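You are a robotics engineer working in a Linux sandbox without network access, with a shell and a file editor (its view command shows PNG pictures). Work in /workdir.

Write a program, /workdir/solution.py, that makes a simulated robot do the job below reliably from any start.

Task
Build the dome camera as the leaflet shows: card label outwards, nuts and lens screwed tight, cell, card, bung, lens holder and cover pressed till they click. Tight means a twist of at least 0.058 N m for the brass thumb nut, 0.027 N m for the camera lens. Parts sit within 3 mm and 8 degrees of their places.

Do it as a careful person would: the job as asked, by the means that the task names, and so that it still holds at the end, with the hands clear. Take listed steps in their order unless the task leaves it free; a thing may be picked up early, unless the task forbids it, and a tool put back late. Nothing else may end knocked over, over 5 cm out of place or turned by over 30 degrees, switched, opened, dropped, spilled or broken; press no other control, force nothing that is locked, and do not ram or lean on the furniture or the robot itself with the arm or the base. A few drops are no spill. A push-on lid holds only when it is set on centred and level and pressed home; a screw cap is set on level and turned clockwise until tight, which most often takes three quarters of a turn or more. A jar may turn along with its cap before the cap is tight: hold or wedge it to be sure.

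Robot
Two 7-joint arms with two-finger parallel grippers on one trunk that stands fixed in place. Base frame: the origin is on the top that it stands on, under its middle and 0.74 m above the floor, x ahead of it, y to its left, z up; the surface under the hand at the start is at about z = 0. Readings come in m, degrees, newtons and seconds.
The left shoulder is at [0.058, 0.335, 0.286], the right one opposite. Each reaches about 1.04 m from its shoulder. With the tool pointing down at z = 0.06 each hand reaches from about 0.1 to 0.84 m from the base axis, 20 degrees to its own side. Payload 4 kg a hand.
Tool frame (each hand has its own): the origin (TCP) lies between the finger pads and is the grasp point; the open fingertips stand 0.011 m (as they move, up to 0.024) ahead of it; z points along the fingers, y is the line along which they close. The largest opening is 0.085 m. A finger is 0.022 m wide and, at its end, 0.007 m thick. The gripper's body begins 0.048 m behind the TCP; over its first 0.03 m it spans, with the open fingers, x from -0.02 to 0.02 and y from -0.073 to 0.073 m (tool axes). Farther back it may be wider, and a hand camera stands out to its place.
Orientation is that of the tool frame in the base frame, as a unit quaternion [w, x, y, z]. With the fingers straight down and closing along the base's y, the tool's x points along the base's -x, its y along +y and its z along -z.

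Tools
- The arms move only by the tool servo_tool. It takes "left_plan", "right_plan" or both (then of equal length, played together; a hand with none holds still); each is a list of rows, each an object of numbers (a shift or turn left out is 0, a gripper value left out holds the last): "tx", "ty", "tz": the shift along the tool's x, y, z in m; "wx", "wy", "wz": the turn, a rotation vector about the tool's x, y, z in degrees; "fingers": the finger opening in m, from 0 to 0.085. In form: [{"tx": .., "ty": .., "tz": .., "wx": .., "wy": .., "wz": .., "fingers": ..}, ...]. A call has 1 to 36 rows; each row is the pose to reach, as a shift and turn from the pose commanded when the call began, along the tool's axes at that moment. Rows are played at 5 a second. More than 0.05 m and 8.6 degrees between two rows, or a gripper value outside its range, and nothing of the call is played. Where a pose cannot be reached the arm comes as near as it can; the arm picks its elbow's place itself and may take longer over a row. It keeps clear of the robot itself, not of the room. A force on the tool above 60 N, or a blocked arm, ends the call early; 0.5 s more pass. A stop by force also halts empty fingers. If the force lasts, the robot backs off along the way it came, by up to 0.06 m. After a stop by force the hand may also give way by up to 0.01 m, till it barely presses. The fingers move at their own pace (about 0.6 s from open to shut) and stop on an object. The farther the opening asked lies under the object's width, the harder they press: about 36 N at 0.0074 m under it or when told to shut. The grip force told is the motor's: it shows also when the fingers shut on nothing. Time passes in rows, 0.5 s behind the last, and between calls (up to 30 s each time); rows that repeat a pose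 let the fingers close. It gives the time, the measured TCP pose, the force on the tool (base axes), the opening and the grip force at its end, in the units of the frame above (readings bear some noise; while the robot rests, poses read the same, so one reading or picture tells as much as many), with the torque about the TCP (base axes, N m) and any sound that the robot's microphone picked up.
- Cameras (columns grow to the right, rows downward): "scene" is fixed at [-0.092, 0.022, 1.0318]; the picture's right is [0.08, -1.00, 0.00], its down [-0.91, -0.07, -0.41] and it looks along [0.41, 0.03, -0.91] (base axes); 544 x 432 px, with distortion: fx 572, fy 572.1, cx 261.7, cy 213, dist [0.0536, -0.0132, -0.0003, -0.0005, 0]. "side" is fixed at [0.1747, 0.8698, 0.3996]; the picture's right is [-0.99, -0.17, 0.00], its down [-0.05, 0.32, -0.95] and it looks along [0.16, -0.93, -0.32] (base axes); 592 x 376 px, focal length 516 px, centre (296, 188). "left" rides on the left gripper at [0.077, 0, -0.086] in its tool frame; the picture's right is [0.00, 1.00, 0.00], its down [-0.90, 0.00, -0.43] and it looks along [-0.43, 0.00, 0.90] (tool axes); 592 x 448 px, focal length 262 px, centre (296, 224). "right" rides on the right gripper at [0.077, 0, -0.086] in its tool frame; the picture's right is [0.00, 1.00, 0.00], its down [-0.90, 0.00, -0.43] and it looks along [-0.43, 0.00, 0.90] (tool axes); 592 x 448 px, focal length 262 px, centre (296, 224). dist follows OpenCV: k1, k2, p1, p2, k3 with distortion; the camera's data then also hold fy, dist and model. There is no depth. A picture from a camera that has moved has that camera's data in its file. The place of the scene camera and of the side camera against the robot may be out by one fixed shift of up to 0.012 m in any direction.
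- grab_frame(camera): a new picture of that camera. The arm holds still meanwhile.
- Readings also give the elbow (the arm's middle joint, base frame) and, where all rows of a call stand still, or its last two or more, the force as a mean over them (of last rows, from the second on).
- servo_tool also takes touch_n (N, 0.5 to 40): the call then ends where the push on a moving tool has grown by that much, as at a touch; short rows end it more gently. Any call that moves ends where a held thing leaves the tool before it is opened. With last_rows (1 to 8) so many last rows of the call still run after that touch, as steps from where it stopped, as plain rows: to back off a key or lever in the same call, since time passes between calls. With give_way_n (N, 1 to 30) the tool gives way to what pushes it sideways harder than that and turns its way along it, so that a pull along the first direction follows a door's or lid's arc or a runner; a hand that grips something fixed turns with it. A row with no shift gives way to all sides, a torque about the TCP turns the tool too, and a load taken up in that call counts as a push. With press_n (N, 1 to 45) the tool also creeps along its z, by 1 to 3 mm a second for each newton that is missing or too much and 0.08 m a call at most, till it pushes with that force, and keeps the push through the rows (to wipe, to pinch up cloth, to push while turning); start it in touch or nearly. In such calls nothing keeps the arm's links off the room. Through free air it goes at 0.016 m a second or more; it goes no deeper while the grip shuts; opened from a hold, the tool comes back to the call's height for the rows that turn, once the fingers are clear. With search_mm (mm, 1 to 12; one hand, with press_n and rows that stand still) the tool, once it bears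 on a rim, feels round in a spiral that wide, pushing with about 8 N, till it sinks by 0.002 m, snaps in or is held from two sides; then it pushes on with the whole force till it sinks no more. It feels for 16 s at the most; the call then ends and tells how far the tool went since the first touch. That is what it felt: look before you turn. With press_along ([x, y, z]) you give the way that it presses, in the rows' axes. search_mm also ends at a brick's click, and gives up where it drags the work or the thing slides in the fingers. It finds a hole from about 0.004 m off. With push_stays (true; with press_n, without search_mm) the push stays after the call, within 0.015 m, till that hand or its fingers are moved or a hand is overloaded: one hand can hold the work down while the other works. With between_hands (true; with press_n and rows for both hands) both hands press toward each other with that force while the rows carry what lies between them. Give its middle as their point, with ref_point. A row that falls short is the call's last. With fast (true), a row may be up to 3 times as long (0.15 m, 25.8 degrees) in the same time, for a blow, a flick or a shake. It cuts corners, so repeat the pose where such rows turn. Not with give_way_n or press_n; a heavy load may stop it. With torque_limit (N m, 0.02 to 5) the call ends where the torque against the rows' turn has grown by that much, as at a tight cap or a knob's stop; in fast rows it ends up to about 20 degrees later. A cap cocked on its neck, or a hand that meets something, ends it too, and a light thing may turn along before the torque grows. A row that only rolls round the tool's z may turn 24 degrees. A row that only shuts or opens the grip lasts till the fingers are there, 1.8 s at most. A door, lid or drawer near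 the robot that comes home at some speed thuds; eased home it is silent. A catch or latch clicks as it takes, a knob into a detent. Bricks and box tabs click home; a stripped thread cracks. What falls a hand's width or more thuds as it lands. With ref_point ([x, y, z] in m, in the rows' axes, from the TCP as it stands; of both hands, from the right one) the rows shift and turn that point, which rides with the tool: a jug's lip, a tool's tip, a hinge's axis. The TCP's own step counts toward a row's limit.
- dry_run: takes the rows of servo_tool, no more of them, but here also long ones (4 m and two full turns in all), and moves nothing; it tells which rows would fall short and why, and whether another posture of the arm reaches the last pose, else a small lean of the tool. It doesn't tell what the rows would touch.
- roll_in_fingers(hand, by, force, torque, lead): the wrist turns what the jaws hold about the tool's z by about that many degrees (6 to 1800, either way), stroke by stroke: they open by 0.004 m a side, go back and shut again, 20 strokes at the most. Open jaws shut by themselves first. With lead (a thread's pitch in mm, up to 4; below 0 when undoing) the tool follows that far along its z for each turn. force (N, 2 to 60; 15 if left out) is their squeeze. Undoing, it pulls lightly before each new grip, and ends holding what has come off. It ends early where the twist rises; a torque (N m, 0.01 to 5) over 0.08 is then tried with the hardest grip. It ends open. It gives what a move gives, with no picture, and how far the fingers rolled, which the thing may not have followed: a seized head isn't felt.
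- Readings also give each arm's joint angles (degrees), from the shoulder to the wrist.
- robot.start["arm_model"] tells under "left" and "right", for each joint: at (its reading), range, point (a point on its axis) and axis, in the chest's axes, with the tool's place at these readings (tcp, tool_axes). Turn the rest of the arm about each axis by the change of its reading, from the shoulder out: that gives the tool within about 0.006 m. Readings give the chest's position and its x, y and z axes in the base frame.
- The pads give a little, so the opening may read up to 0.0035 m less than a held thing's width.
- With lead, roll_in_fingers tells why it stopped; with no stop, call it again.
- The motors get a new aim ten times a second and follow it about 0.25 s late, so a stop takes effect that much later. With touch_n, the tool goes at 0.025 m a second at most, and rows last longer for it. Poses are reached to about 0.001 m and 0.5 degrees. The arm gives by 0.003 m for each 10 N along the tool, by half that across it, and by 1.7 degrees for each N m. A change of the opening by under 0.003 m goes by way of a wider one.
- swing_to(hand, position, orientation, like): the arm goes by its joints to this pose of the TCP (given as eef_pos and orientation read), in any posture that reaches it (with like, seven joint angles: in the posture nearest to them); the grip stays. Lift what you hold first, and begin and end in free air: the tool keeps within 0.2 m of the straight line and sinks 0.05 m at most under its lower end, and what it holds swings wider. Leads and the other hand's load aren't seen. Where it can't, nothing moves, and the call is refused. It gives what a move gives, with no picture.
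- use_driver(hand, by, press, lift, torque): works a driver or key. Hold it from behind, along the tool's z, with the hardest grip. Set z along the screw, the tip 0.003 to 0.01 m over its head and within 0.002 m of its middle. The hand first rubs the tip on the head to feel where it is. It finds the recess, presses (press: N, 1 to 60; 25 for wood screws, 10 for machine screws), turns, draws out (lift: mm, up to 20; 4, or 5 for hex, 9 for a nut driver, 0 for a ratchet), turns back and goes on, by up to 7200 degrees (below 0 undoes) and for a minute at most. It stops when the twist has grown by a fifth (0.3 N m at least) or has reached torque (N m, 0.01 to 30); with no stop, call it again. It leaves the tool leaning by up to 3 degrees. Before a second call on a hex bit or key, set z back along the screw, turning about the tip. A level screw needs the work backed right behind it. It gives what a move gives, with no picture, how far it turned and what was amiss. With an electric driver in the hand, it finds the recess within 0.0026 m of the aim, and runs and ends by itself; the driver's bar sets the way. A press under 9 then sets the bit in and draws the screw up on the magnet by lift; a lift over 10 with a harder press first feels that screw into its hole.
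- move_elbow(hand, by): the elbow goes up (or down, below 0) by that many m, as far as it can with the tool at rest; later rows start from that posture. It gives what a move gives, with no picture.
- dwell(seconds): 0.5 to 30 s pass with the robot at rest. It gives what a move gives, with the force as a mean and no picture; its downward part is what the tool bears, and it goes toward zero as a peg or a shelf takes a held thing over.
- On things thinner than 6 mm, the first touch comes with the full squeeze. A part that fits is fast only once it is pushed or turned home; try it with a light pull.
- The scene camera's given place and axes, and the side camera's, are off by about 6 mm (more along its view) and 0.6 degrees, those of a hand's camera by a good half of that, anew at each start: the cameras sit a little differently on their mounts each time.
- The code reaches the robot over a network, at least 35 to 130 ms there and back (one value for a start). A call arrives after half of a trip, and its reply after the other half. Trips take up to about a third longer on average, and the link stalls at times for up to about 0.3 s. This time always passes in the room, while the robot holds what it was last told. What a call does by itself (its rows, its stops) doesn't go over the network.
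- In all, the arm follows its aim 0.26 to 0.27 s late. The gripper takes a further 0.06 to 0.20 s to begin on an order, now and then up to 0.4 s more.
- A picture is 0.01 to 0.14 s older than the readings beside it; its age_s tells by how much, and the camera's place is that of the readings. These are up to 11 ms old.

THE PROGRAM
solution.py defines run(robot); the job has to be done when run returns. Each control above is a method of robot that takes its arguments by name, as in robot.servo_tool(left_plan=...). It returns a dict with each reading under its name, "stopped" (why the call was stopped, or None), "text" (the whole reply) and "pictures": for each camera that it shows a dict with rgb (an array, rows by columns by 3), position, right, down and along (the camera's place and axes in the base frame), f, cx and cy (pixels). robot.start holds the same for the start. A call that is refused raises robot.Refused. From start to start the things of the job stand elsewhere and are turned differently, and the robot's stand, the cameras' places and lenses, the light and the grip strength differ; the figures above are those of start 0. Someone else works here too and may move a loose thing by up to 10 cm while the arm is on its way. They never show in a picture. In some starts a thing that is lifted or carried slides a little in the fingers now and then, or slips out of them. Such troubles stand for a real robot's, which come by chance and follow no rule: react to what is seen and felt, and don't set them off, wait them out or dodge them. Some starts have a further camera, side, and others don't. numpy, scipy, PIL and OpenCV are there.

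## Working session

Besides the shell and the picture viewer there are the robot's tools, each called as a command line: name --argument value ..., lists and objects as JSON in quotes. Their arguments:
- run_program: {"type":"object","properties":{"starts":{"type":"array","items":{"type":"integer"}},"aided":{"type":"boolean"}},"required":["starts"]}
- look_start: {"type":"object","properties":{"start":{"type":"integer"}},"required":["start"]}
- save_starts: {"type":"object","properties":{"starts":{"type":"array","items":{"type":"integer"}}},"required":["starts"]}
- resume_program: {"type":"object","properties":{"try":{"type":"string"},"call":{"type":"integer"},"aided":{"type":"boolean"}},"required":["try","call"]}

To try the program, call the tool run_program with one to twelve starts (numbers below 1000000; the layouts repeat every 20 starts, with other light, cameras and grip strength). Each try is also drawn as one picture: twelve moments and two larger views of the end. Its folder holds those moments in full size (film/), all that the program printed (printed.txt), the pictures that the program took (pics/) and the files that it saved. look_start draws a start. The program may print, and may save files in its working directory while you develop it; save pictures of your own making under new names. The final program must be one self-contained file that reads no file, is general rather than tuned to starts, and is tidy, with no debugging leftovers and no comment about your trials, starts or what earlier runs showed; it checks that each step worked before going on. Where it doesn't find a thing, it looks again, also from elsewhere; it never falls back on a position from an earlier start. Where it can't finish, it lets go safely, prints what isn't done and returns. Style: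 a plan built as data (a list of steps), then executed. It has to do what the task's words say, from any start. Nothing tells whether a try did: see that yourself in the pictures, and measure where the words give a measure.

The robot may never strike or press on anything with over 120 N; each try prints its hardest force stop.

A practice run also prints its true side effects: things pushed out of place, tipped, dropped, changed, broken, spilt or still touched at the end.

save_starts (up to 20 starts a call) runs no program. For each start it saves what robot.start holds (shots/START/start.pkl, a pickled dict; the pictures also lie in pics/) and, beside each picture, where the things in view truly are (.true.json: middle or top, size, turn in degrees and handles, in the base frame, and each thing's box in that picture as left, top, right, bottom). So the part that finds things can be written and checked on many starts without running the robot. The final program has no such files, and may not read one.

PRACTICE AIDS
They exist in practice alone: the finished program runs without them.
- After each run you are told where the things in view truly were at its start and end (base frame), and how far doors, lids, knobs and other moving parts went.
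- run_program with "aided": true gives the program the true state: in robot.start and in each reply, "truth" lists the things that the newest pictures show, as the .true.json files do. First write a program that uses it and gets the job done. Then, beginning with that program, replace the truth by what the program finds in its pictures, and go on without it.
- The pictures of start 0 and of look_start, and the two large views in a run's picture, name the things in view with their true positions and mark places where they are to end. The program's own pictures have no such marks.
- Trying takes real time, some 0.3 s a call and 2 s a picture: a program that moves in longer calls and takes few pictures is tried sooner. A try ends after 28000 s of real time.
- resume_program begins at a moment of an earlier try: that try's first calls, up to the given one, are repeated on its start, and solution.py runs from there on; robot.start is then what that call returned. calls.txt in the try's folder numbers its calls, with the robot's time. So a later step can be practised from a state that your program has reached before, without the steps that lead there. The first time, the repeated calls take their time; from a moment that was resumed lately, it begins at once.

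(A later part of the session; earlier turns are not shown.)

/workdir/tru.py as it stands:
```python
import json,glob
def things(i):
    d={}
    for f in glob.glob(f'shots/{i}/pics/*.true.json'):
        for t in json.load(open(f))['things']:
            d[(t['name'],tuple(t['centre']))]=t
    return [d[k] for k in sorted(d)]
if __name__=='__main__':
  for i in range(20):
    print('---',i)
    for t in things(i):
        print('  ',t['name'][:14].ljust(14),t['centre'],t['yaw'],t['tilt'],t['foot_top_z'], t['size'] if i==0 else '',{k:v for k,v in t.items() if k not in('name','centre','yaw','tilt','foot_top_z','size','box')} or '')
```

```bash
cd /workdir && cat build lg lx; cat dev/rec.py dev/run1.py dev/fake.py; ls dev runs
```

```text
#!/bin/bash
# usage: build [dev files...]
cd /workdir; cat src/*.py "$@" > solution.py; python -m py_compile solution.py && wc -l solution.py
#!/bin/bash
# lg run from-pattern [n] [width] [exclude]
sed -E 's/ j3 -?[0-9]+ j7 -?[0-9]+//; s/ +/ /g; s/np.float64//g; s/; the commanded pose is now the measured one//; s/; the commanded pose now lies on the row.s line, as far along as the tool got//g; s/\{.stopped in row[^}]*\}//; s/stopped in row ([0-9]+) \((left|right) hand\)/S\1/g; s/the force on the tool changed by as much as was asked/touch/g; s/it sank and bears again, or is held from two sides/sank/g; s/the (left|right) tool went since the first touch/went/g;s/([0-9]\.[0-9][0-9])[0-9]{3,}/\1/g' /workdir/runs/$1/log.txt | awk -v p="$2" '$0~p{f=1} f' | grep -vE "${5:-PIC|dwell}" | head -${3:-60} | cut -c1-${4:-200}
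#!/bin/bash
# lx run pattern n [extra exclude]: contact calls only
./lg $1 "$2" 4000 400 "PIC|dwell|# travel|^[0-9]+ t[0-9]+ (servo|swing) . [0-9]+ p .*g [0-9]+ $|^# (press|lower)${4:+|$4}" | sed -E "s/, 'press_along': \[[^]]*\]//; s/'force': 20, //; s/the twist at the wrist rose to the torque asked for/TIGHT/; s/ fingers rolled:.*//; s/ heard: .*//; s/servo //; s/ cpu [0-9.]+//; s/['{}]//g; s/ S[0-9]+: touch$//; s/(S[0-9]+: sank).*/\1/" | head -$3 | cut -c1-190

# ---- development harness (never part of the final program)
import pickle as _pk, time as _tm
np.set_printoptions(precision=4, suppress=True, linewidth=170)
def extra(text):
    keep = [l for l in text.split('\n') if l.strip() and not l.startswith(('left_', 'right_', 'time', 'chest', 'left joints', 'right joints', 'hardest', 'stops so'))]
    return ' | '.join(keep)[:400]
class Recorder:
    def __init__(s, robot):
        s._r = robot; s.start = robot.start; s.Refused = robot.Refused; s.n = 0; s.pics = 0; s.tag = ''
        s.log = open('log.txt', 'w'); s.meta = open('meta.pkl', 'wb'); s.last = robot.start
        _pk.dump({k: v for k, v in robot.start.items() if k != 'pictures'}, s.meta)
    def note(s, *a):
        print('#', *a, file=s.log, flush=True)
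    def __getattr__(s, name):
        def call(**k):
            try: r = getattr(s._r, name)(**k)
            except s.Refused as e:
                s.note('REFUSED', name, e); raise
            if name != 'dry_run': s.n += 1
            if 'left_eef_pos' in r: s.last = r
            if name == 'grab_frame':
                s.truth = r.get('truth') or []; c = k['camera']; m = {a: b for a, b in r['pictures'][c].items() if a != 'rgb'}
                m.update(camera=c, index=s.pics, call=s.n, tag=s.tag, truth=r.get('truth'), reading={a: b for a, b in s.last.items() if a.startswith(('left_', 'right_'))})
                _pk.dump(m, s.meta); s.meta.flush()
                print(s.n, 'PIC', s.pics, c, s.tag, file=s.log, flush=True); s.pics += 1
            elif 'left_eef_pos' in r:
                h = k.get('hand') or ('left' if 'left_plan' in k else 'right' if 'right_plan' in k else getattr(s, 'h', 'right')); s.h = h
                q = r[h + '_orientation']; A = Rotation.from_quat(np.roll(q, -1)).as_matrix(); P = Pose(np.array(r[h + '_eef_pos']), A)
                o = {a: (round(b, 3) if isinstance(b, float) else b) for a, b in k.items() if not a.endswith('_plan') and a not in ('hand', 'position', 'orientation', 'like')}
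                ex = {a: b for a, b in r.items() if not a.startswith(('left', 'right', 'chest')) and a not in ('text', 'pictures', 'truth', 'time', 'stopped', 'hardest press of base, trunk or arm so far', 'stops so far')}
                print(s.n, 't%.0f' % r['time'], name[:5], h[0], len(k.get(h + '_plan', [])), o or '', 'p', (P.at * 1000).round(1), 'yaw %.1f tilt %.1f' % (wrap(P.yaw), 180 - P.tilt), 'F', r[h + '_wrist_force'], 'Tz', r[h + '_torque'][2],
                      'op %.1f g %.0f' % (r[h + '_opening'] * 1000, r[h + '_finger_force']), 'j3 %.0f j7 %.0f' % (r[h + '_joint angles'][2], r[h + '_joint angles'][6]), r['stopped'] or '', ex or '', extra(r['text']), file=s.log, flush=True)
            return r
        return call

# ---- development wrapper: logs, checkpoints
import traceback as _tb, glob as _gl, os as _os
SHORT={'clock cell':'cell','drying capsule':'capsule','cable hole bung':'bung','memory card':'card','blue circuit board':'blue board','board spacer':'spacer','green sensor board':'green board','brass thumb nut':'nut','lens holder':'lens holder','night lamp ring':'lamp ring','camera lens':'lens','lens collar':'collar','dome cover':'cover','dome camera base':'base'}
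_run = run
def run(robot):
    R = Recorder(robot); note = R.note; KINDS = {k.name: k for k in KIT}
    def true_of(name, at):
        c = [t for t in getattr(R, 'truth', []) if SHORT.get(t['name']) == name]
        if not c: return ''
        t = min(c, key=lambda t: np.linalg.norm(np.array(t['centre']) - at))
        return 'ERR %s true tilt %d yaw %d' % (((at - np.array(t['centre'])) * 1e3).round(1), t['tilt'], t['yaw'])
    def d(p):
        return 'None' if p is None else '%s %s tilt %.0f yaw %.1f s %.2f %s' % (p.kind.name, (p.middle * 1e3).round(1), p.pose.tilt, wrap(p.pose.yaw), p.score, true_of(p.kind.name, p.middle))
    def hook(cls, name, after=None, before=None):
        f = getattr(cls, name)
        def g(*a, **k):
            t0 = _tm.process_time()
            if before: before(*a, **k)
            try: r = f(*a, **k)
            except Trouble as e:
                note('TROUBLE in', name, ':', e); raise
            if after: note(name, after(r, *a, **k), 'cpu %.1f' % (_tm.process_time() - t0))
            return r
        setattr(cls, name, g)
    def tag(t):
        def f(*a, **k): R.tag = t
        return f
    hook(Finder, 'calibrate', lambda r, s, b: '%s base %s %s offs %s' % (r, (s.bench.base.at * 1e3).round(1), true_of('base', s.bench.base.at), [(h.camera.offset.at * 1e3).round(1) for h in s.hands]), tag('cal'))
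    hook(Finder, 'identify', lambda r, s, v, g: '%d views: %s' % (len(v), d(r)))
    hook(Finder, 'close_views', None, tag('close'))
    hook(Finder, 'scout', lambda r, *a: len(r), tag('scout'))
    hook(Finder, 'search', lambda r, s, *a: 'missing %s\n#   ' % [k.name for k in s.bench.missing()] + '\n#   '.join(d(p) for p in s.bench.loose if not a))
    hook(Finder, 'follow_base', lambda r, s, *a: '%s yaw %.2f score %.2f %s' % ((s.bench.base.at * 1e3).round(1), s.bench.base.yaw, rate([r], s.bench.assembly())[0], true_of('base', s.bench.base.at)), tag('base'))
    hook(Finder, 'shift_of', lambda r, s, p, v: '%s score %.2f %s' % ((r * 1e3).round(1), rate([v], Part(p.kind, p.pose.shifted(r)))[0], true_of(p.kind.name, p.middle + r)))
    hook(Finder, 'confirm', lambda r, s, h, p: 'ok ' + true_of(p.kind.name, s.bench.base.place(p.middle)))
    mv = lambda m, *a: 'None' if m is None else '%s grasp %s yaw %.0f tilt %.0f goal %s yaw %.0f' % (m.hand.name, (m.grasp.at * 1e3).round(1), wrap(m.grasp.yaw), 180 - m.grasp.tilt, (m.goal.at * 1e3).round(1), wrap(m.goal.yaw))
    hook(Planner, 'to_seat', mv); hook(Planner, 'to_mat', mv)
    hook(Builder, 'pick', lambda r, s, m: 'width %.1f foot %.1f' % (m.hand.width * 1e3, m.hand.foot * 1e3), tag('pick'))
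    ft = lambda r, s, h, *a, **k: 'foot %.1f sounds %s' % (h.foot * 1e3 if h.load else -1, s.link.sounds)
    for n in ('lower', 'press'): hook(Builder, n, ft)
    for n in ('feel_in', 'fit', 'set_down', 'put_back', 'screw', 'click'): hook(Builder, n)
    hook(Arm, 'travel')
    pk = lambda p: (p.kind.name, p.pose.at, p.pose.axes, p.score, p.checked)
    up = lambda t: Part(KINDS[t[0]], Pose(t[1], t[2]), t[3], t[4])
    def save(s, step):
        i = next(j for j, q in enumerate(PLAN0) if q is step); b = s.bench
        note('=== STEP', i, step.kind.name, 'call', R.n, 't', R.last['time'])
        _pk.dump(dict(i=i, n=R.n, time=R.last['time'], start={k: v for k, v in R.start0.items() if k != 'pictures'}, at=[R.last[h + '_eef_pos'] for h in ('left', 'right')], mat=b.mat.at, base=(b.base.at, b.base.axes), loose=[pk(p) for p in b.loose], fitted=[pk(p) for p in b.fitted],
                      hands=[(h.camera.offset.at, h.camera.offset.axes, h.camera.cast, h.splay, h.aim.at, h.aim.axes) for h in s.hands]), open('ck%02d.pkl' % i, 'wb'))
    hook(Builder, 'do', None, save)
    PLAN0 = list(PLAN); R.start0 = robot.start
    if robot.start['time'] > 5:
        cks = [_pk.load(open(f, 'rb')) for f in sorted(_gl.glob('/workdir/runs/*/ck*.pkl'))]
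        ck = min(cks, key=lambda c: np.abs(np.array(c['at']) - [robot.start[h + '_eef_pos'] for h in ('left', 'right')]).sum() + 1e-5 * abs(c['time'] - robot.start['time']))
        note('resumed at step', ck['i'], ck['time'], robot.start['time']); R.start0 = ck['start']; R.n = ck['n']
        R.start = dict(ck['start'], **{k: v for k, v in robot.start.items() if k != 'arm_model'})
        del PLAN[:ck['i']]
        def survey(s):
            b = s.bench; b.set_base(Pose(ck['mat'])); b.base = Pose(*ck['base']); b.loose = [up(p) for p in ck['loose']]; b.fitted = [up(p) for p in ck['fitted']]
            for h, t in zip(s.hands, ck['hands']): h.camera.offset = Pose(t[0], t[1]); h.camera.cast = t[2]; h.splay = t[3]; h.aim = Pose(t[4], t[5])
        Finder.survey = survey
    if 'STOP_AT' in globals(): del PLAN[len(PLAN) - (len(PLAN0) - STOP_AT):]
    if 'experiment' in globals(): experiment(R, PLAN)
    try: _run(R)
    except Exception: note(_tb.format_exc()); print(_tb.format_exc()[-600:])
    note('END', R.last['time'], 'cpu', _tm.process_time())
import sys,glob,pickle,os,time,traceback
os.environ['OMP_NUM_THREADS']=os.environ['OPENBLAS_NUM_THREADS']='1'
os.chdir('/workdir');sys.path.insert(0,'/workdir')
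for f in sorted(glob.glob('/workdir/src/*.py')): exec(compile(open(f).read(),f,'exec'),globals())
cv2.setNumThreads(1);np.set_printoptions(precision=4,suppress=True,linewidth=170)
from tru import things
SHORT={'clock cell':CELL,'drying capsule':CAPSULE,'cable hole bung':BUNG,'memory card':CARD,'blue circuit board':BLUE_BOARD,'board spacer':SPACER,'green sensor board':GREEN_BOARD,'brass thumb nut':NUT,'lens holder':HOLDER,'night lamp ring':RING,'camera lens':LENS,'lens collar':COLLAR,'dome cover':COVER}
def colour(p):
    if p=='table': return np.array([55,90,125.])
    if not p or p=='mat': return np.array([125,125,125.])
    v,r,b=PAINTS[p][0];c=np.exp([r,0,b]);return c/c.max()*133*np.exp(v)-8
def render(cam,solids):
    u,v=np.meshgrid(np.arange(592)-295.5,np.arange(448)-223.5);D=np.dstack([u/262.5,v/262.5,np.ones_like(u)]).astype(np.float32)
    zb=np.full(u.shape,9.,np.float32);im=np.zeros(u.shape+(3,),np.float32)+90
    for s in solids:
        c=cam.local(s.corners()*1.0)
        if c[:,2].max()<.01: continue
        x0,y0,x1,y1=0,0,592,448
        if c[:,2].min()>.01:
            px=c[:,:2]/c[:,2:]*262.5+[296,224];m=2+.04*np.ptp(px,axis=0).max();x0,y0=np.clip(px.min(0)-m,0,[592,448]).astype(int);x1,y1=np.clip(px.max(0)+m,0,[592,448]).astype(int)
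            if x1<=x0 or y1<=y0: continue
        o=s.pose.local(cam.at).astype(np.float32);d=D[y0:y1,x0:x1]@(cam.axes.T@s.pose.axes).astype(np.float32)+np.float32(1e-9);h=s.half.astype(np.float32)
        a,b=(-h-o)/d,(h-o)/d;lo,hi=np.minimum(a,b),np.maximum(a,b)
        def cyl(r):
            A=d[...,0]**2+d[...,1]**2;B=d[...,0]*o[0]+d[...,1]*o[1];q=B*B-A*(o[0]**2+o[1]**2-r*r);w=np.sqrt(np.maximum(q,0));return np.where(q>0,(-B-w)/A,9),np.where(q>0,(-B+w)/A,-9)
        if s.round:
            c0,c1=cyl(h[0]);t0,t1=np.maximum(c0,lo[...,2]),np.minimum(c1,hi[...,2]);up=np.where(c0<lo[...,2],abs(s.pose.axes[2,2]),.6*(1-abs(s.pose.axes[2,2])))
            if s.bore: b0,b1=cyl(s.bore);i=(t0>b0)&(t0<b1);t0=np.where(i,b1,t0);up=np.where(i,-.5,up)
        else: t0,t1=lo.max(2),hi.min(2);up=np.abs(s.pose.axes[2])[lo.argmax(2)]
        hit=(t0<t1)&(t0>.01)&(t0<zb[y0:y1,x0:x1]);zb[y0:y1,x0:x1][hit]=t0[hit];im[y0:y1,x0:x1][hit]=colour(s.paint)*np.exp(.6*(up[hit,None]-1))
    return np.clip(cv2.GaussianBlur(im,(0,0),.7)+np.random.randn(448,592,3).astype(np.float32)*1.5,0,255).astype(np.uint8)
class Fake:
    class Refused(Exception): pass
    def __init__(s,i,mishaps=()):
        s.start=pickle.load(open(f'shots/{i}/start.pkl','rb'));s.t=0;s.pics=0;s.mishaps=list(mishaps);s.rng=np.random.default_rng(i);s.verbose=False;s.hits=set()
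        l=Link(s);s.A={h:Arm(l,h,list) for h in('left','right')};s.j={h:a.joints for h,a in s.A.items()};s.cmd={h:a.pose for h,a in s.A.items()};s.op={h:.085 for h in s.A};s.held={h:None for h in s.A}
        T=things(i);r=[t for t in T if t['name'].startswith('night')][0]['centre'];s.B=Bench();s.B.set_base(Pose(np.array([r[0]-.01,r[1]+.135,0])));b=s.b=s.B.base.at;s.parts=[]
        for t in T:
            k=SHORT.get(t['name'])
            if k is None or k in HOMES: continue
            c=np.array(t['centre']);rel=c-b-mm(35,0,0);out=0 if abs(rel[0])/.15>abs(rel[1])/.38 else 1;yaw=heading(np.eye(3)[out]*np.sign(rel[out]))+s.rng.uniform(-15,15)
            ax=turn(Z*yaw)@turn(Y*t['tilt'])@turn(Z*(t['yaw']-yaw if k is HOLDER else 0));z=t['foot_top_z'][0];s.parts.append(resting(k,ax,c,0.008 if z>.006 else 0))
        s.parts+=[Part(k,Pose(b+mm(*h))) for k,h in HOMES.items()]
        if not any(p.kind is COVER for p in s.parts): s.parts.append(Part(COVER,Pose(b+mm(*((175,-312) if i in(3,10,13,19) else (100,-295)),8))))
        for k in SCATTERED:
            while sum(p.kind is k for p in s.parts)<k.count: print('  (made up',k.name,')');s.parts.append(Part(k,Pose(b+mm(-90,-330+25*len(s.parts)%200,8))))
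        s.done=[];s.start=dict(s.start,**s.reply())
    def pose(s,h): return s.A[h].forward(s.j[h])[0]
    def reply(s,**k):
        r=dict(stopped=None,text='',time=s.t,**{} );r.update(k)
        for h in s.A:
            p=s.pose(h);r.update({h+'_eef_pos':p.at.tolist(),h+'_orientation':np.roll(Rotation.from_matrix(p.axes).as_quat(),1).tolist(),h+'_opening':s.op[h],h+'_joint angles':s.j[h].tolist(),h+'_wrist_force':[0,0,0],h+'_torque':[0,0,0],h+'_finger_force':0})
        return r
    def say(s,*a): print('  t%4.0f'%s.t,*a,flush=True)
    def step_of(s,p):
        return next((st for st in PLAN if st.kind is p.kind and flat_distance(p.pose.at,s.b+st.seat.at)<.004),None)
    def support(s,p):
        st=s.step_of(p)
        if st: return p.pose.at[2]-st.height*MM-(.004 if st.twist else 0)
        if p.kind in HOMES: return p.pose.at[2]-HOMES[p.kind][2]*MM
        return p.pose.place(p.kind.corners)[:,2].min()-s.B.floors(p.middle)[0]
    def to(s,h,pose):
        j=s.A[h].solve(pose,s.j[h])
        if j is None or np.any(np.abs(j)>[175,126,175,145,175,117,175]): s.say('!! IK FAIL',h,pose.at,s.j[h].round(),j);return False
        s.j[h]=j;s.carry(h);return True
    def carry(s,h):
        if s.held[h]: s.held[h][0].pose=s.pose(h)@s.held[h][1]
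        own=s.held[h][0] if s.held[h] else None;pts=s.pose(h).place(hand_points(s.op[h])[::2]);o='left' if h=='right' else 'right'
        for name,sol in [('fixture',s.B.everything()),('other arm',s.A[o].body(s.j[o]))]+[(p.kind.name,p.solids()) for p in s.parts if p is not own]:
            g=clearance(sol,pts)
            if g<-.0008 and (name,int(s.t/10)) not in s.hits: s.hits.add((name,int(s.t/10)));s.say('!! HIT',h,name,round(g*1e3,1),s.pose(h).at)
    def fingers(s,h,w):
        if s.held[h] and w>s.op[h]:
            p=s.held[h][0];s.held[h]=None;gap=s.support(p);st=s.step_of(p)
            if st: e=p.pose.at-s.b-st.seat.at;p.pose=Pose(s.b+st.seat.at,p.pose.axes);s.done.append(p);s.say('FIT',p.kind.name,h,'err',(e*1e3).round(1),'yaw %.0f tilt %.0f'%(wrap(p.pose.yaw),p.pose.tilt))
            else:
                s.say('SET',p.kind.name,'tilt %.0f drop %.1f'%(p.pose.tilt,gap*1e3),'tool tilt %.0f'%(180-s.pose(h).tilt),(p.middle-s.b))
                if p.kind not in HOMES: p.pose=resting(p.kind,turn(Z*p.pose.yaw) if p.pose.tilt<25 else p.pose.axes,p.middle,s.B.floors(p.middle)[0]).pose
        if s.held[h]: return
        if w<s.op[h]:
            for p in s.parts:
                g=GRIPS[p.kind];q=s.pose(h).local(p.pose.place(np.linspace(*g.band,21)[:,None]*Z*MM))
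                inside=(np.abs(q[:,0])<.011)&(np.abs(q[:,1])<s.op[h]/2)&(q[:,2]<tip_reach(g.opening()))&(q[:,2]>-.02)
                if inside.any() and w<g.opening()<s.op[h]:
                    rel=s.pose(h).inverse()@p.pose;s.say('GRIP',p.kind.name,h,'bear %.1f'%(inside.mean()*np.ptp(g.band)),'dy %.1f'%(q[10,1]*1e3),'tool tilt %.0f'%(180-s.pose(h).tilt),'part tilt %.0f'%p.pose.tilt);rel.at[1]-=q[10,1];s.held[h]=p,rel;w=g.opening();break
        s.op[h]=w;s.carry(h)
    def servo_tool(s,left_plan=None,right_plan=None,touch_n=None,press_n=None,search_mm=None,press_along=None,torque_limit=None):
        h='left' if left_plan is not None else 'right';rows=left_plan if left_plan is not None else right_plan;c=s.cmd[h];out={}
        if not 1<=len(rows)<=36: raise s.Refused('rows %d'%len(rows))
        P=[c@Pose(np.array([r[k] for k in ROW_KEYS[:3]]),turn([r[k] for k in ROW_KEYS[3:]])) for r in rows]
        for a,b in zip([c]+P,P):
            if np.linalg.norm(a.at-b.at)>.05 or np.linalg.norm(rotvec_of(a.axes.T@b.axes))>8.6: raise s.Refused('too long')
        s.t+=.6
        for a,b,r in zip([c]+P,P,rows):
            s.t+=max(.2,np.linalg.norm(a.at-b.at)/.025*bool(touch_n))
            if 'fingers' in r: s.fingers(h,r['fingers'])
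            if s.held[h] and touch_n and b.at[2]<a.at[2]:
                gap=s.support(Part(s.held[h][0].kind,b@s.held[h][1]))
                gap=min(gap,b.place(hand_points(s.op[h]))[:,2].min()-.008) if s.held[h][0].kind not in HOMES and not s.step_of(s.held[h][0]) and s.B.floors(b.at)[0]>0 else gap
                if gap<0: b=b.shifted(-Z*gap);out['stopped']='touch'
            if not s.to(h,b): s.cmd[h]=s.pose(h);return s.reply()
            s.cmd[h]=b
            if out: break
            if s.held[h] and b.at[2]>a.at[2] and s.mishaps and s.mishaps[0]==('slip',s.held[h][0].kind.name):
                s.mishaps.pop(0);p=s.held[h][0];s.held[h]=None;s.op[h]=0.;pt=p.middle+mm(12,9,0);p.pose=resting(p.kind,turn(Z*s.rng.uniform(0,360))@turn(Y*90),pt,s.B.floors(pt)[0]).pose;s.say('~~ slips',p.kind.name);out['stopped']='the held thing left the tool';break
        if s.mishaps and s.mishaps[0][0]=='move':
            for p in s.parts:
                if p.kind.name==s.mishaps[0][1] and p not in s.done and flat_distance(p.middle,s.pose(h).at)<.01 and s.pose(h).at[2]<.075:
                    s.mishaps.pop(0)
                    for _ in range(99):
                        pt=p.middle+turn(Z*s.rng.uniform(0,360))@X*.07
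                        if clearance([q for o in s.parts for q in o.solids()]+[q for q in s.B.everything() if q.bounds[1][2]>.009],pt[None],.025)>0: break
                    p.pose=resting(p.kind,p.pose.axes,pt,s.B.floors(pt)[0]).pose;s.say('~~ moved',p.kind.name);break
        if press_n and s.held[h]:
            st=s.step_of(s.held[h][0])
            if st and st.clicks and press_n>5: out['heard']='snap'
        return s.reply(**out)
    def swing_to(s,hand,position,orientation,like):
        j=np.array(like);j0=s.j[hand];s.t+=np.abs(j-j0).max()/20+1
        for q in np.linspace(j0,j,10): s.j[hand]=q;s.carry(hand)
        s.cmd[hand]=s.pose(hand);return s.reply()
    def dwell(s,seconds): s.t+=seconds;return s.reply()
    def roll_in_fingers(s,hand,by,force,torque,lead):
        s.t+=190;w=s.op[hand];s.to(hand,s.pose(hand).shifted(-Z*.004));s.cmd[hand]=s.pose(hand);s.fingers(hand,w+.008);return s.reply(stopped='the twist at the wrist rose to the torque asked for',**{'fingers rolled':by})
    def grab_frame(s,camera):
        s.pics+=1;cam=s.pose(camera)@Pose(CAMERA_AT,turn(rotvec_of(CAMERA_AXES)));fx=[replace(q,paint='table' if i==0 else 'white' if i in(2,3,6) else 'mat') for i,q in enumerate(s.B.fixtures)]
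        sol=fx[:4]+fx[6:]+s.B.built()+[replace(q,paint=q.paint or ('white' if q.half[0]>.03 else 'slate')) for p in s.parts for q in p.solids()]+[replace(q,paint='black').moved(s.pose(camera)) for q in hand_blocks(s.op[camera])[:6]]
        s.last=render(cam,sol);return dict(text='',pictures={camera:dict(rgb=s.last,position=cam.at,right=cam.axes[:,0],down=cam.axes[:,1],along=cam.axes[:,2],f=262.5,cx=296.,cy=224.)})
class Oracle(Finder):
    def survey(s):
        b=s.bench;f=s.fake;b.set_base(Pose(f.b));b.loose=[Part(p.kind,p.pose,.6) for p in f.parts]
        for hand in s.hands: hand.splay=np.degrees(np.arcsin(np.clip((f.b[1]*hand.side+0.065)/0.28,0,0.85)))
        for hand in s.hands: hand.park()
    def locate(s,kind):
        s.bench.loose=[Part(p.kind,p.pose,.6) for p in s.fake.parts if p not in s.fake.done]
        return min((p for p in s.bench.loose if p.kind is kind),key=lambda p:p.pose.tilt)
    def follow_base(s,*a): pass
    def shift_of(s,*a): return np.zeros(3)
    def confirm(s,*a): pass
if __name__=='__main__':
    mode=sys.argv[1];mis=[tuple(a.split(':')) for a in sys.argv[2:] if ':' in a]
    if mode=='plan': Finder=Oracle;Hand.look=lambda *a:None
    for i in [int(a) for a in sys.argv[2:] if ':' not in a]:
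        f=Fake(i,mis);Oracle.fake=f;t0=time.time();print('=== layout',i,f.b,flush=True)
        try: run(f)
        except Exception: traceback.print_exc(file=sys.stdout)
        print('--- done',len(f.done),'sim %.0f cpu %.0f pics %d'%(f.t,time.time()-t0,f.pics),flush=True)
dev:
c1.py
c2.py
c3.py
cv0.py
drop.py
ds.py
e1.py
e2.py
e3.py
e4.py
e5.py
e6.py
e7.py
e8.py
f1.py
fake.py
fit0.py
g1.py
g2.py
ins.py
lib0.py
mont.py
rec.py
run1.py
sc.py
see.py
slide.py
t1.py
t10.py
t11.py
t12.py
t2.py
t3.py
t4.py
t5.py
t6.py
t7.py
t8.py
t9.py
tab.py
vx.py

runs:
002_start0
003_start0
004_start20
005_start13
005_start6
006_start0
006_start10
006_start12
006_start16
006_start17
006_start19
006_start3
006_start7
007_start25
007_start42
007_start5
008_start25
009_start25
010_start20
010_start22
010_start25
010_start40
010_start42
010_start45
010_start60
010_start62
011_start0
011_start1
011_start11
011_start14
011_start2
011_start4
011_start8
011_start9
012_start1
013_start9
014_start4
015_start1
016_start1
017_start1
```

View /workdir/start0/pics/000_scene.png

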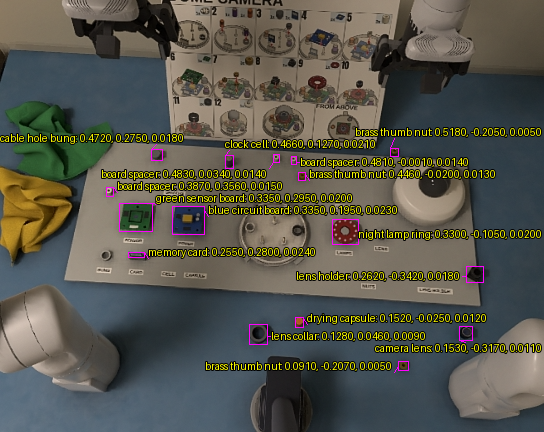

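```bash
cd /workdir && cat dev/vx.py dev/sc.py dev/c3.py dev/t9.py dev/t11.py dev/see.py; cat tru.py
```

```text
import time,os
os.environ['OMP_NUM_THREADS']=os.environ['OPENBLAS_NUM_THREADS']='1'
from ds import *
import ds
for f in sorted(glob.glob('/workdir/src/*.py')): exec(compile(open(f).read().replace('from dataclasses','from dataclasses'),f,'exec'),globals())
KN={'cell':CELL,'capsule':CAPSULE,'bung':BUNG,'card':CARD,'blue board':BLUE_BOARD,'spacer':SPACER,'green board':GREEN_BOARD,'nut':NUT,'holder':HOLDER,'ring':RING,'lens':LENS,'collar':COLLAR,'cover':COVER}
class FR:
    def __init__(s,start): s.start=start
def arms_of(start):
    l=Link(FR(start));A={h:Arm(l,h,list) for h in('left','right')};A['left'].other=A['right'];A['right'].other=A['left'];return l,A
def mkview(m,l,A,cam,extra=()):
    l.reading=m['reading'];a=A[m['camera']]
    c,r=a.balls(a.joints)
    hid=[s.moved(a.pose) for s in hand_blocks(a.opening)[:9]]+[Solid(Pose(x),np.full(3,y),True) for x,y in zip(c[:30:2],r[:30:2])]+a.other.body()+TRUNK+list(extra)
    v=View(dict(m,rgb=ds.rgb(m),position=a.pose.place(CAMERA_AT)),cam,hid);v.m=m;v.tool=a.pose;return v
def show(v,parts,X,half,size,gain=1.5,covering=()):
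    u=v.project(np.array(X));h=half/v.pose.local(np.array(X))[2]*v.focus;s=size/(2*h)
    M=np.array([[s,0,size/2-s*u[0]],[0,s,size/2-s*u[1]]])
    im=np.clip(cv2.warpAffine(cv2.imread(v.m['file']),M,(size,size),flags=cv2.INTER_CUBIC)*gain,0,255).astype(np.uint8)
    for p in parts:
        pts=outline(p.kind,p.pose.local(v.pose.at),[c.moved(p.pose.inverse()) for c in covering])[0];px=v.project(p.pose.place(pts));fr=lookup(v.free,px[None])[0]
        for q,f in zip(px@M[:,:2].T+M[:,2],fr): cv2.circle(im,tuple(np.round(q).astype(int).tolist()),1,(0,0,255) if f>.99 else (255,0,0),-1)
    return im
def dataset(r,cal={}):
    if not cal: cal.update(pickle.load(open('/workdir/v/cal.pkl','rb')))
    s,ms=load(r);l,A=arms_of(s);cams={};B={}
    for h in A:
        at,ax,cast,bp,ba,b=cal[r,h] if (r,h) in cal else pickle.load(open(f'{r}/cal_{h}.pkl','rb'));cams[h]=Camera();cams[h].offset=Pose(at,ax);cams[h].cast=cast;B[h]=Pose(bp,ba)
    return ms,l,A,cams,B,b
def dataset2(r):
    r='/workdir/runs/'+r;s,ms=load(r);l,A=arms_of(s);ck=pickle.load(open(sorted(glob.glob(r+'/ck*.pkl'))[0],'rb'));cams={}
    for h,t in zip(('left','right'),ck['hands']): cams[h]=Camera();cams[h].offset=Pose(t[0],t[1]);cams[h].cast=t[2]
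    return ms,lambda m:mkview(m,l,A,cams[m['camera']]),ck
import sys,glob,re,collections,numpy as np
T=collections.defaultdict(list);F=collections.defaultdict(list)
for f in sorted(glob.glob('/workdir/runs/'+sys.argv[1]+'/log.txt')):
    run=f.split('/')[-2].split('start')[1]
    for l in open(f):
        m=re.match(r'# identify \d views: (.*?) \[(.*?)\] tilt (\d+) yaw \S+ s (\S+) (?:ERR \[(.*?)\] true tilt (\d+))?',l)
        if m:
            ok=m[5] and np.linalg.norm(np.array(m[5].split(),float))<4 and abs(int(m[3])-int(m[6]))<12
            (T if ok else F)[m[1]].append(float(m[4]) if ok else (float(m[4]),run,'t'+m[3],np.array(m[2].split(),float).round().astype(int).tolist()))
for k in T: print(k,len(T[k]),'true min/10%/med',np.percentile(T[k],[0,10,50]).round(2),'| false',sorted(F[k],reverse=True)[:int(sys.argv[2]) if len(sys.argv)>2 else 3])
from vx import *
import collections
want=sys.argv[1:]
for name in want:
  k=KN[name];col=collections.defaultdict(list);sc=[]
  for run in sorted(glob.glob('/workdir/runs/011_*')):
    ms,mk,ck=dataset2(run.split('/')[-1]);c=[]
    for m in ms:
        for t in m['truth'] or []:
            if SHORT.get(t['name'])==name and t['tilt']<3 and t['foot_top_z'][0]<.02 and m['tag']=='close':
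                X=np.array(t['centre']);u,d=pj(m,X)
                if 200<u[0]<390 and 150<u[1]<290 and 0<d<.23: c.append((m,t))
    r=[]
    for m,t in c[:2]:
        v=mk(m);p=Part(k,Pose(np.r_[t['centre'][:2],HOMES[k][2]*MM if k in HOMES else t['foot_top_z'][0]],turn(Z*(t['yaw']+90))))
        p=align([v],best_shift([v],p,spots(.002,.0005)),(1,1,0,0,0,2));e,cc,sh=v.match(p,np.zeros((1,3)))[:,0];r.append('%.2f*%.2f'%(e,cc))
        eye=p.pose.local(v.pose.at);f=np.flatnonzero(np.sum(unit(eye-k.skin)*k.normals,axis=1)>.25);f=f[unhidden(k.pieces,k.skin[f],eye)]
        cols=lookup(v.colours,v.project(p.pose.place(k.skin[f]))[None])[0]-np.outer(.6*(np.clip(k.normals[f,2],0,1)-1),np.eye(3)[0])
        for i,q in zip(f,cols): col[[n for n,w in PAINTS.items() if np.allclose(w,k.paints[i])][0]].append(q)
    sc.append(' '.join(r))
  print(name,sc)
  for n,q in col.items(): print('   ',n,len(q),np.median(q,0).round(2),(np.ptp(np.percentile(q,[16,84],axis=0),axis=0)/2).round(2),PAINTS[n])
from fake import *
import fake
fake.Finder=Oracle;Hand.look=lambda *a:None
def why(s,joints,solids,shape):
    if joints is None: return 'noik'
    if s.slack(joints)<2.5: return 'lim j%d'%(np.minimum(joints-s.limits[:,0],s.limits[:,1]-joints).argmin()+1)
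    c,r=s.balls(joints)
    for q in solids:
        if clearance([q],c[14:],r[14:])<.004: return 'link %s'%q.pose.at.round(2)
    if clearance([s.column],c[36:],r[36:])<.004: return 'wristcol'
    for q in solids+[s.column]:
        if clearance([q],s.forward(joints)[0].place(shape))<.004: return 'hand %s'%q.pose.at.round(2)
of=Arm.room;ot=Arm.travel;W=[]
def fits(s,j,so,sh):
    r=of(s,j,so,sh)
    if r<.004 and W and W[0]: W.append(why(s,j,so,sh))
    return r
def travel(s,goal,fingers=None,onward=()):
    try: ot(s,goal,fingers,onward)
    except Trouble as e:
        if 'no clear' in str(e):
            W[:]=[1]
            try: ot(s,goal,fingers,onward)
            except Trouble: pass
            from collections import Counter
            print('from',s.aim.at,round(s.aim.yaw),s.joints.round(),'to',goal.at,round(goal.yaw),'tilt',round(180-goal.tilt),'other',s.other.pose.at,Counter(W[1:]).most_common(7));W[:]=[]
        raise
Arm.room=fits;Arm.travel=travel
for i in sys.argv[1:]:
    f=Fake(int(i));Oracle.fake=f;print('===',i);f.say=lambda *a:print(*a) if '!!' in a[0] or 'SET' in a[0] or 'GRIP' in a[0] and (a[-2]!='tool tilt 0' or a[-1]!='part tilt 0') else None;t0=time.time();run(f);print('cpu',round(time.time()-t0),'sim',round(f.t),flush=True)
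from vx import *
cv2.setNumThreads(1)
rng=np.random.default_rng(0)
for r in RUNS[int(sys.argv[1]):10:2]:
    ms,l,A,cams,B,b=dataset(r);bench=Bench();bench.set_base(Pose(b));F=Finder([],bench);T={};out=[];t0=time.time()
    for m in ms:
        for t in m['truth']:
            if SHORT.get(t['name']) in KN: T[t['name'],tuple(np.round(t['centre'],2))]=t
    for t in T.values():
        k=KN[SHORT[t['name']]];c=np.array(t['centre']);cand=[]
        for m in ms:
            u,d=pj(m,c)
            if .1<d<.26+.1*(k is COVER) and 60<u[0]<530 and 60<u[1]<270 and any(np.allclose(q['centre'],c,atol=.003) for q in m['truth']): cand.append((float(d),m['index'],m))
        cand=[x[2] for x in sorted(cand)]
        if not cand: continue
        second=next((m for m in cand if angle_between(m['position']-c,cand[0]['position']-c)>25),None)
        vs=[mkview(m,l,A,cams[m['camera']]) for m in [cand[0],second] if m]
        g=Part(k,Pose(b+mm(*HOMES[k]))) if k in HOMES else resting(k,np.eye(3),c+rng.normal(0,.001,3),bench.floors(c)[0])
        p=F.identify(vs,g);e=(p.middle-c)*1e3;bad=p.kind is not k or abs(p.pose.tilt-t['tilt'])>6 or np.abs(e).max()>1.6 or p.score<.3 or (k is HOLDER and abs(wrap(p.pose.yaw-t['yaw'],90))>3)
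        out.append('%s%d %.2f'%(k.name[-4:],len(vs),p.score)+(' <<%s t%d/%d e%s ax%s>>'%(p.kind.name[-4:],p.pose.tilt,t['tilt'],e.round(1),p.pose.axes[:,2].round(1)) if bad or t['tilt']>5 else ''))
    print(r[-7:],'%.0fs'%(time.time()-t0),', '.join(out),flush=True)
# see.py RUN out half size cols  x,y,z(mm) [first last] : crops of all pictures showing that point
from ds import *
run,out,half,size,cols=sys.argv[1],sys.argv[2],float(sys.argv[3])/1e3,int(sys.argv[4]),int(sys.argv[5]);X=np.array(eval(sys.argv[6]))/1e3
a,b=(int(sys.argv[7]),int(sys.argv[8])) if len(sys.argv)>7 else (0,99999)
s,ms=load('/workdir/runs/'+run);ims=[];lab=[]
c=[(pj(m,X),m) for m in ms if a<=m['call']<=b]
c=[(float(d),m) for (u,d),m in c if 0.03<d<.35 and 20<u[0]<570 and 20<u[1]<400]
if len(c)>cols*3: c=sorted(sorted(c,key=lambda t:t[0])[:cols*3],key=lambda t:t[1]['call'])
mont([crop(m,X,half,size,1.5) for d,m in c],out,cols,['%d d%.0f'%(m['call'],d*1e3) for d,m in c]);print(len(c))
import json,glob
def things(i):
    d={}
    for f in glob.glob(f'shots/{i}/pics/*.true.json'):
        for t in json.load(open(f))['things']:
            d[(t['name'],tuple(t['centre']))]=t
    return [d[k] for k in sorted(d)]
if __name__=='__main__':
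  for i in range(20):
    print('---',i)
    for t in things(i):
        print('  ',t['name'][:14].ljust(14),t['centre'],t['yaw'],t['tilt'],t['foot_top_z'], t['size'] if i==0 else '',{k:v for k,v in t.items() if k not in('name','centre','yaw','tilt','foot_top_z','size','box')} or '')
```

```bash
cd /workdir && for r in 0 2 8 9 14; do echo == $r; grep -E "TROUBLE|=== STEP|END" runs/011_start$r/log.txt | cut -c1-130 | awk '/STEP/{s=$0;next}{print s " :: " $0}' | uniq | cut -c1-200 | head -14; done; grep -E "=== STEP|END" runs/011_start1/log.txt
```

```text
== 0
 :: # TROUBLE in travel : the right arm has no clear way to its goal
# === STEP 2 bung call 578 t 1095.3 :: # TROUBLE in pick : it is not between the fingers
# === STEP 2 bung call 578 t 1095.3 :: # TROUBLE in shift_of : it is no longer there
# === STEP 2 bung call 578 t 1095.3 :: # TROUBLE in pick : it is no longer there
# === STEP 2 bung call 578 t 1095.3 :: # TROUBLE in pick : it is not between the fingers
# === STEP 4 blue board call 882 t 1562.2 :: # TROUBLE in confirm : it is not seen in its place
# === STEP 4 blue board call 882 t 1562.2 :: # TROUBLE in fit : it is not seen in its place
# === STEP 4 blue board call 882 t 1562.2 :: # TROUBLE in put_back : servo_tool was refused: 0.0852 is not a number from 0 to 0.085
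# === STEP 4 blue board call 882 t 1562.2 :: # TROUBLE in do : servo_tool was refused: 0.0852 is not a number from 0 to 0.085
# === STEP 4 blue board call 882 t 1562.2 :: # END 1637.6 cpu 350.971495008
== 2
# === STEP 3 card call 247 t 450.3 :: # TROUBLE in travel : the right arm did not get through: stopped in row 2 (right hand): the held thing left the tool; the commande
# === STEP 3 card call 247 t 450.3 :: # TROUBLE in fit : the right arm did not get through: stopped in row 2 (right hand): the held thing left the tool; the commanded p
# === STEP 3 card call 247 t 450.3 :: # END 539.6 cpu 134.824619546
== 8
# === STEP 9 nut call 488 t 858.9 :: # TROUBLE in travel : the right arm did not get through: stopped in row 7 (right hand): the held thing left the tool; the commande
# === STEP 9 nut call 488 t 858.9 :: # TROUBLE in fit : the right arm did not get through: stopped in row 7 (right hand): the held thing left the tool; the commanded p
# === STEP 11 nut call 590 t 1353.5 :: # TROUBLE in do : no hand can take hold of the nut
# === STEP 11 nut call 590 t 1353.5 :: # END 1424.8 cpu 469.456880036
== 9
# === STEP 3 card call 290 t 526.1 :: # TROUBLE in travel : the right arm did not get through: stopped in row 8 (right hand): the held thing left the tool; the commande
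# === STEP 3 card call 290 t 526.1 :: # TROUBLE in fit : the right arm did not get through: stopped in row 8 (right hand): the held thing left the tool; the commanded p
# === STEP 3 card call 290 t 526.1 :: # TROUBLE in pick : it is not between the fingers
# === STEP 3 card call 290 t 526.1 :: # TROUBLE in do : the card does not go into its place
# === STEP 3 card call 290 t 526.1 :: # END 864.2 cpu 155.162369947
== 14
# === STEP 0 cell call 86 t 172.6 :: # TROUBLE in shift_of : it is no longer there
# === STEP 0 cell call 86 t 172.6 :: # TROUBLE in pick : it is no longer there
# === STEP 0 cell call 86 t 172.6 :: # TROUBLE in pick : it is not between the fingers
# === STEP 8 green board call 446 t 742.2 :: # TROUBLE in do : no hand can take hold of the green board
# === STEP 8 green board call 446 t 742.2 :: # END 773.0 cpu 158.699196459
# === STEP 0 cell call 97 t 222.8
# === STEP 1 capsule call 130 t 284.4
# === STEP 2 bung call 159 t 320.2
# === STEP 3 card call 190 t 370.9
# === STEP 4 blue board call 218 t 404.6
# === STEP 5 spacer call 248 t 441.9
# === STEP 6 spacer call 304 t 528.0
# === STEP 7 spacer call 332 t 569.4
# === STEP 8 green board call 360 t 604.9
# === STEP 9 nut call 392 t 643.4
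# === STEP 10 nut call 428 t 886.4
# === STEP 11 nut call 493 t 1158.9
# === STEP 12 lens holder call 532 t 1376.0
# === STEP 13 lamp ring call 564 t 1414.4
# === STEP 14 lens call 600 t 1466.3
# === STEP 15 collar call 633 t 1633.5
# === STEP 16 cover call 663 t 1672.3
# END 1735.5 cpu 188.998974056
```

```bash
cd /workdir && python dev/ins.py '011_*' | cut -c1-260 | head -70; python - <<'E'
from tru import things
import collections
for i in range(20):
    T=things(i)
    print(i,[(t['name'],[round(x,2) for x in t['centre']],[round(x,2) for x in t['size']]) for t in T if not any(w in t['name'] for w in ('cell','capsule','bung','card','board','nut','lens','ring','dome'))])
E
```

```text
cell 0: 8.0 | 0: 19.5 S6(ok)>14.9* | 1: 20.1 S6(ok)>15.2* | 11: 20.5 S6(ok)>15.5* | 14: 20.1 S6(ok)>15.2* | 2: 22.9 S6(ok)>15.1* | 4: 23.0 S6(ok)>15.1* | 8: 22.6 S6(ok)>14.6* | 9: 8.2 | 9: 23.0 S6(ok)>14.3*
capsule 0: 14.2 | 1: 14.0 | 11: 8.1* | 11: 12.5 | 14: 22.5 S6(ok)>13.6 | 2: 13.4 | 4: 14.2 | 8: 13.5 | 9: 22.7 S6(ok)>13.5
bung 0: 22.9 S6(ok)>18.7 p8>18.5 p13>16.0* | 1: 22.8 S6(ok)>18.2 p8>18.1 p13>15.9* | 11: 21.0 S6(ok)>18.2 p8>17.9 p13>15.4* | 14: 8.1 | 14: 21.3 S6(ok)>17.0* | 2: 21.3 S6(ok)>18.0 p8>17.5 p13>14.6* | 4: 7.5 | 4: 21.3 S6(ok)>17.9 p8>16.4* | 8: 23.6 S6(ok)>18.9 
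card 0: 22.9 S6(ok)>15.6* | 1: 20.9 S6(ok)>15.8* | 11: 21.0 S6(ok)>15.9* | 14: 21.2 S6(ok)>15.5* | 2: 19.2 S6(ok)>15.2 p8>14.7 p13>14.3 p18>14.1 | 4: 21.8 S6(ok)>16.0* | 8: 20.5 S6(ok)>15.7*
blue 0: 24.0 S6(907 t1613 servo r 5 {'pre)>19.6 T:it is not seen in  | 1: 20.6 | 11: 20.2 | 14: 24.0 S6(307 t549 servo r 5 {'pres)>20.1 | 4: 20.4 | 8: 20.2
spacer 1: 8.2 | 1: 19.9 | 1: 41.2 S6(ok)>20.4 | 1: 20.6 | 11: 41.5 S6(ok)>19.9 | 11: 20.2 | 11: 20.5 | 14: 36.3 S6(ok)>20.2 | 14: 7.8 | 14: 41.7 S6(ok)>20.1 | 14: 20.8 | 4: 8.2 | 4: 41.2 S6(ok)>20.2 | 4: 20.7 | 4: 20.7 | 8: 21.7 | 8: 20.3 | 8: 21.5
green 1: 34.9 | 11: 33.8 | 4: 34.4 | 8: 34.1
nut 1: 39.1 S6(420 t703 servo l 5 {'pres)>38.7 p2>38.7 | 1: 8.0 | 1: 39.1 S6(485 t975 servo l 5 {'pres)>38.6 p2>38.6 | 1: 39.3 S6(ok)>39.1 p2>39.1 | 11: 39.5 S6(ok)>39.0 p2>39.0 | 11: 39.3 S6(ok)>39.3 p2>39.2 | 11: 7.8 | 11: 39.1 S6(ok)>38.4 p2>38.4 | 4: 39.1 
lens 1: 35.0* | 1: 50.3 S6(ok)>50.5 p2>50.3 | 11: 8.1 | 11: 35.0* | 11: 50.3 S6(ok)>49.6 p2>49.7 | 4: 34.9* | 4: 53.9 S6(ok)>50.0! p2>50.0
lamp 1: 47.3 S6(ok)>47.2! | 11: 47.4 S6(ok)>47.1! T:it is not seen in  | 11: 48.8* | 4: 47.1 S6(ok)>47.1! T:it is not seen in  | 4: 47.9 S6(ok)>47.8
collar 1: 53.3* | 11: 53.1* | 4: 53.0* T:it is not seen in  | 4: 54.2 S6(ok)>54.2
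cover 1: 18.9 S6(ok)>16.9* | 11: 15.3 p8>14.2* | 4: 15.3 p8>14.3*
0 []
1 []
2 []
3 []
4 []
5 []
6 []
7 []
8 []
9 []
10 []
11 []
12 []
13 []
14 []
15 []
16 []
17 []
18 []
19 []
```

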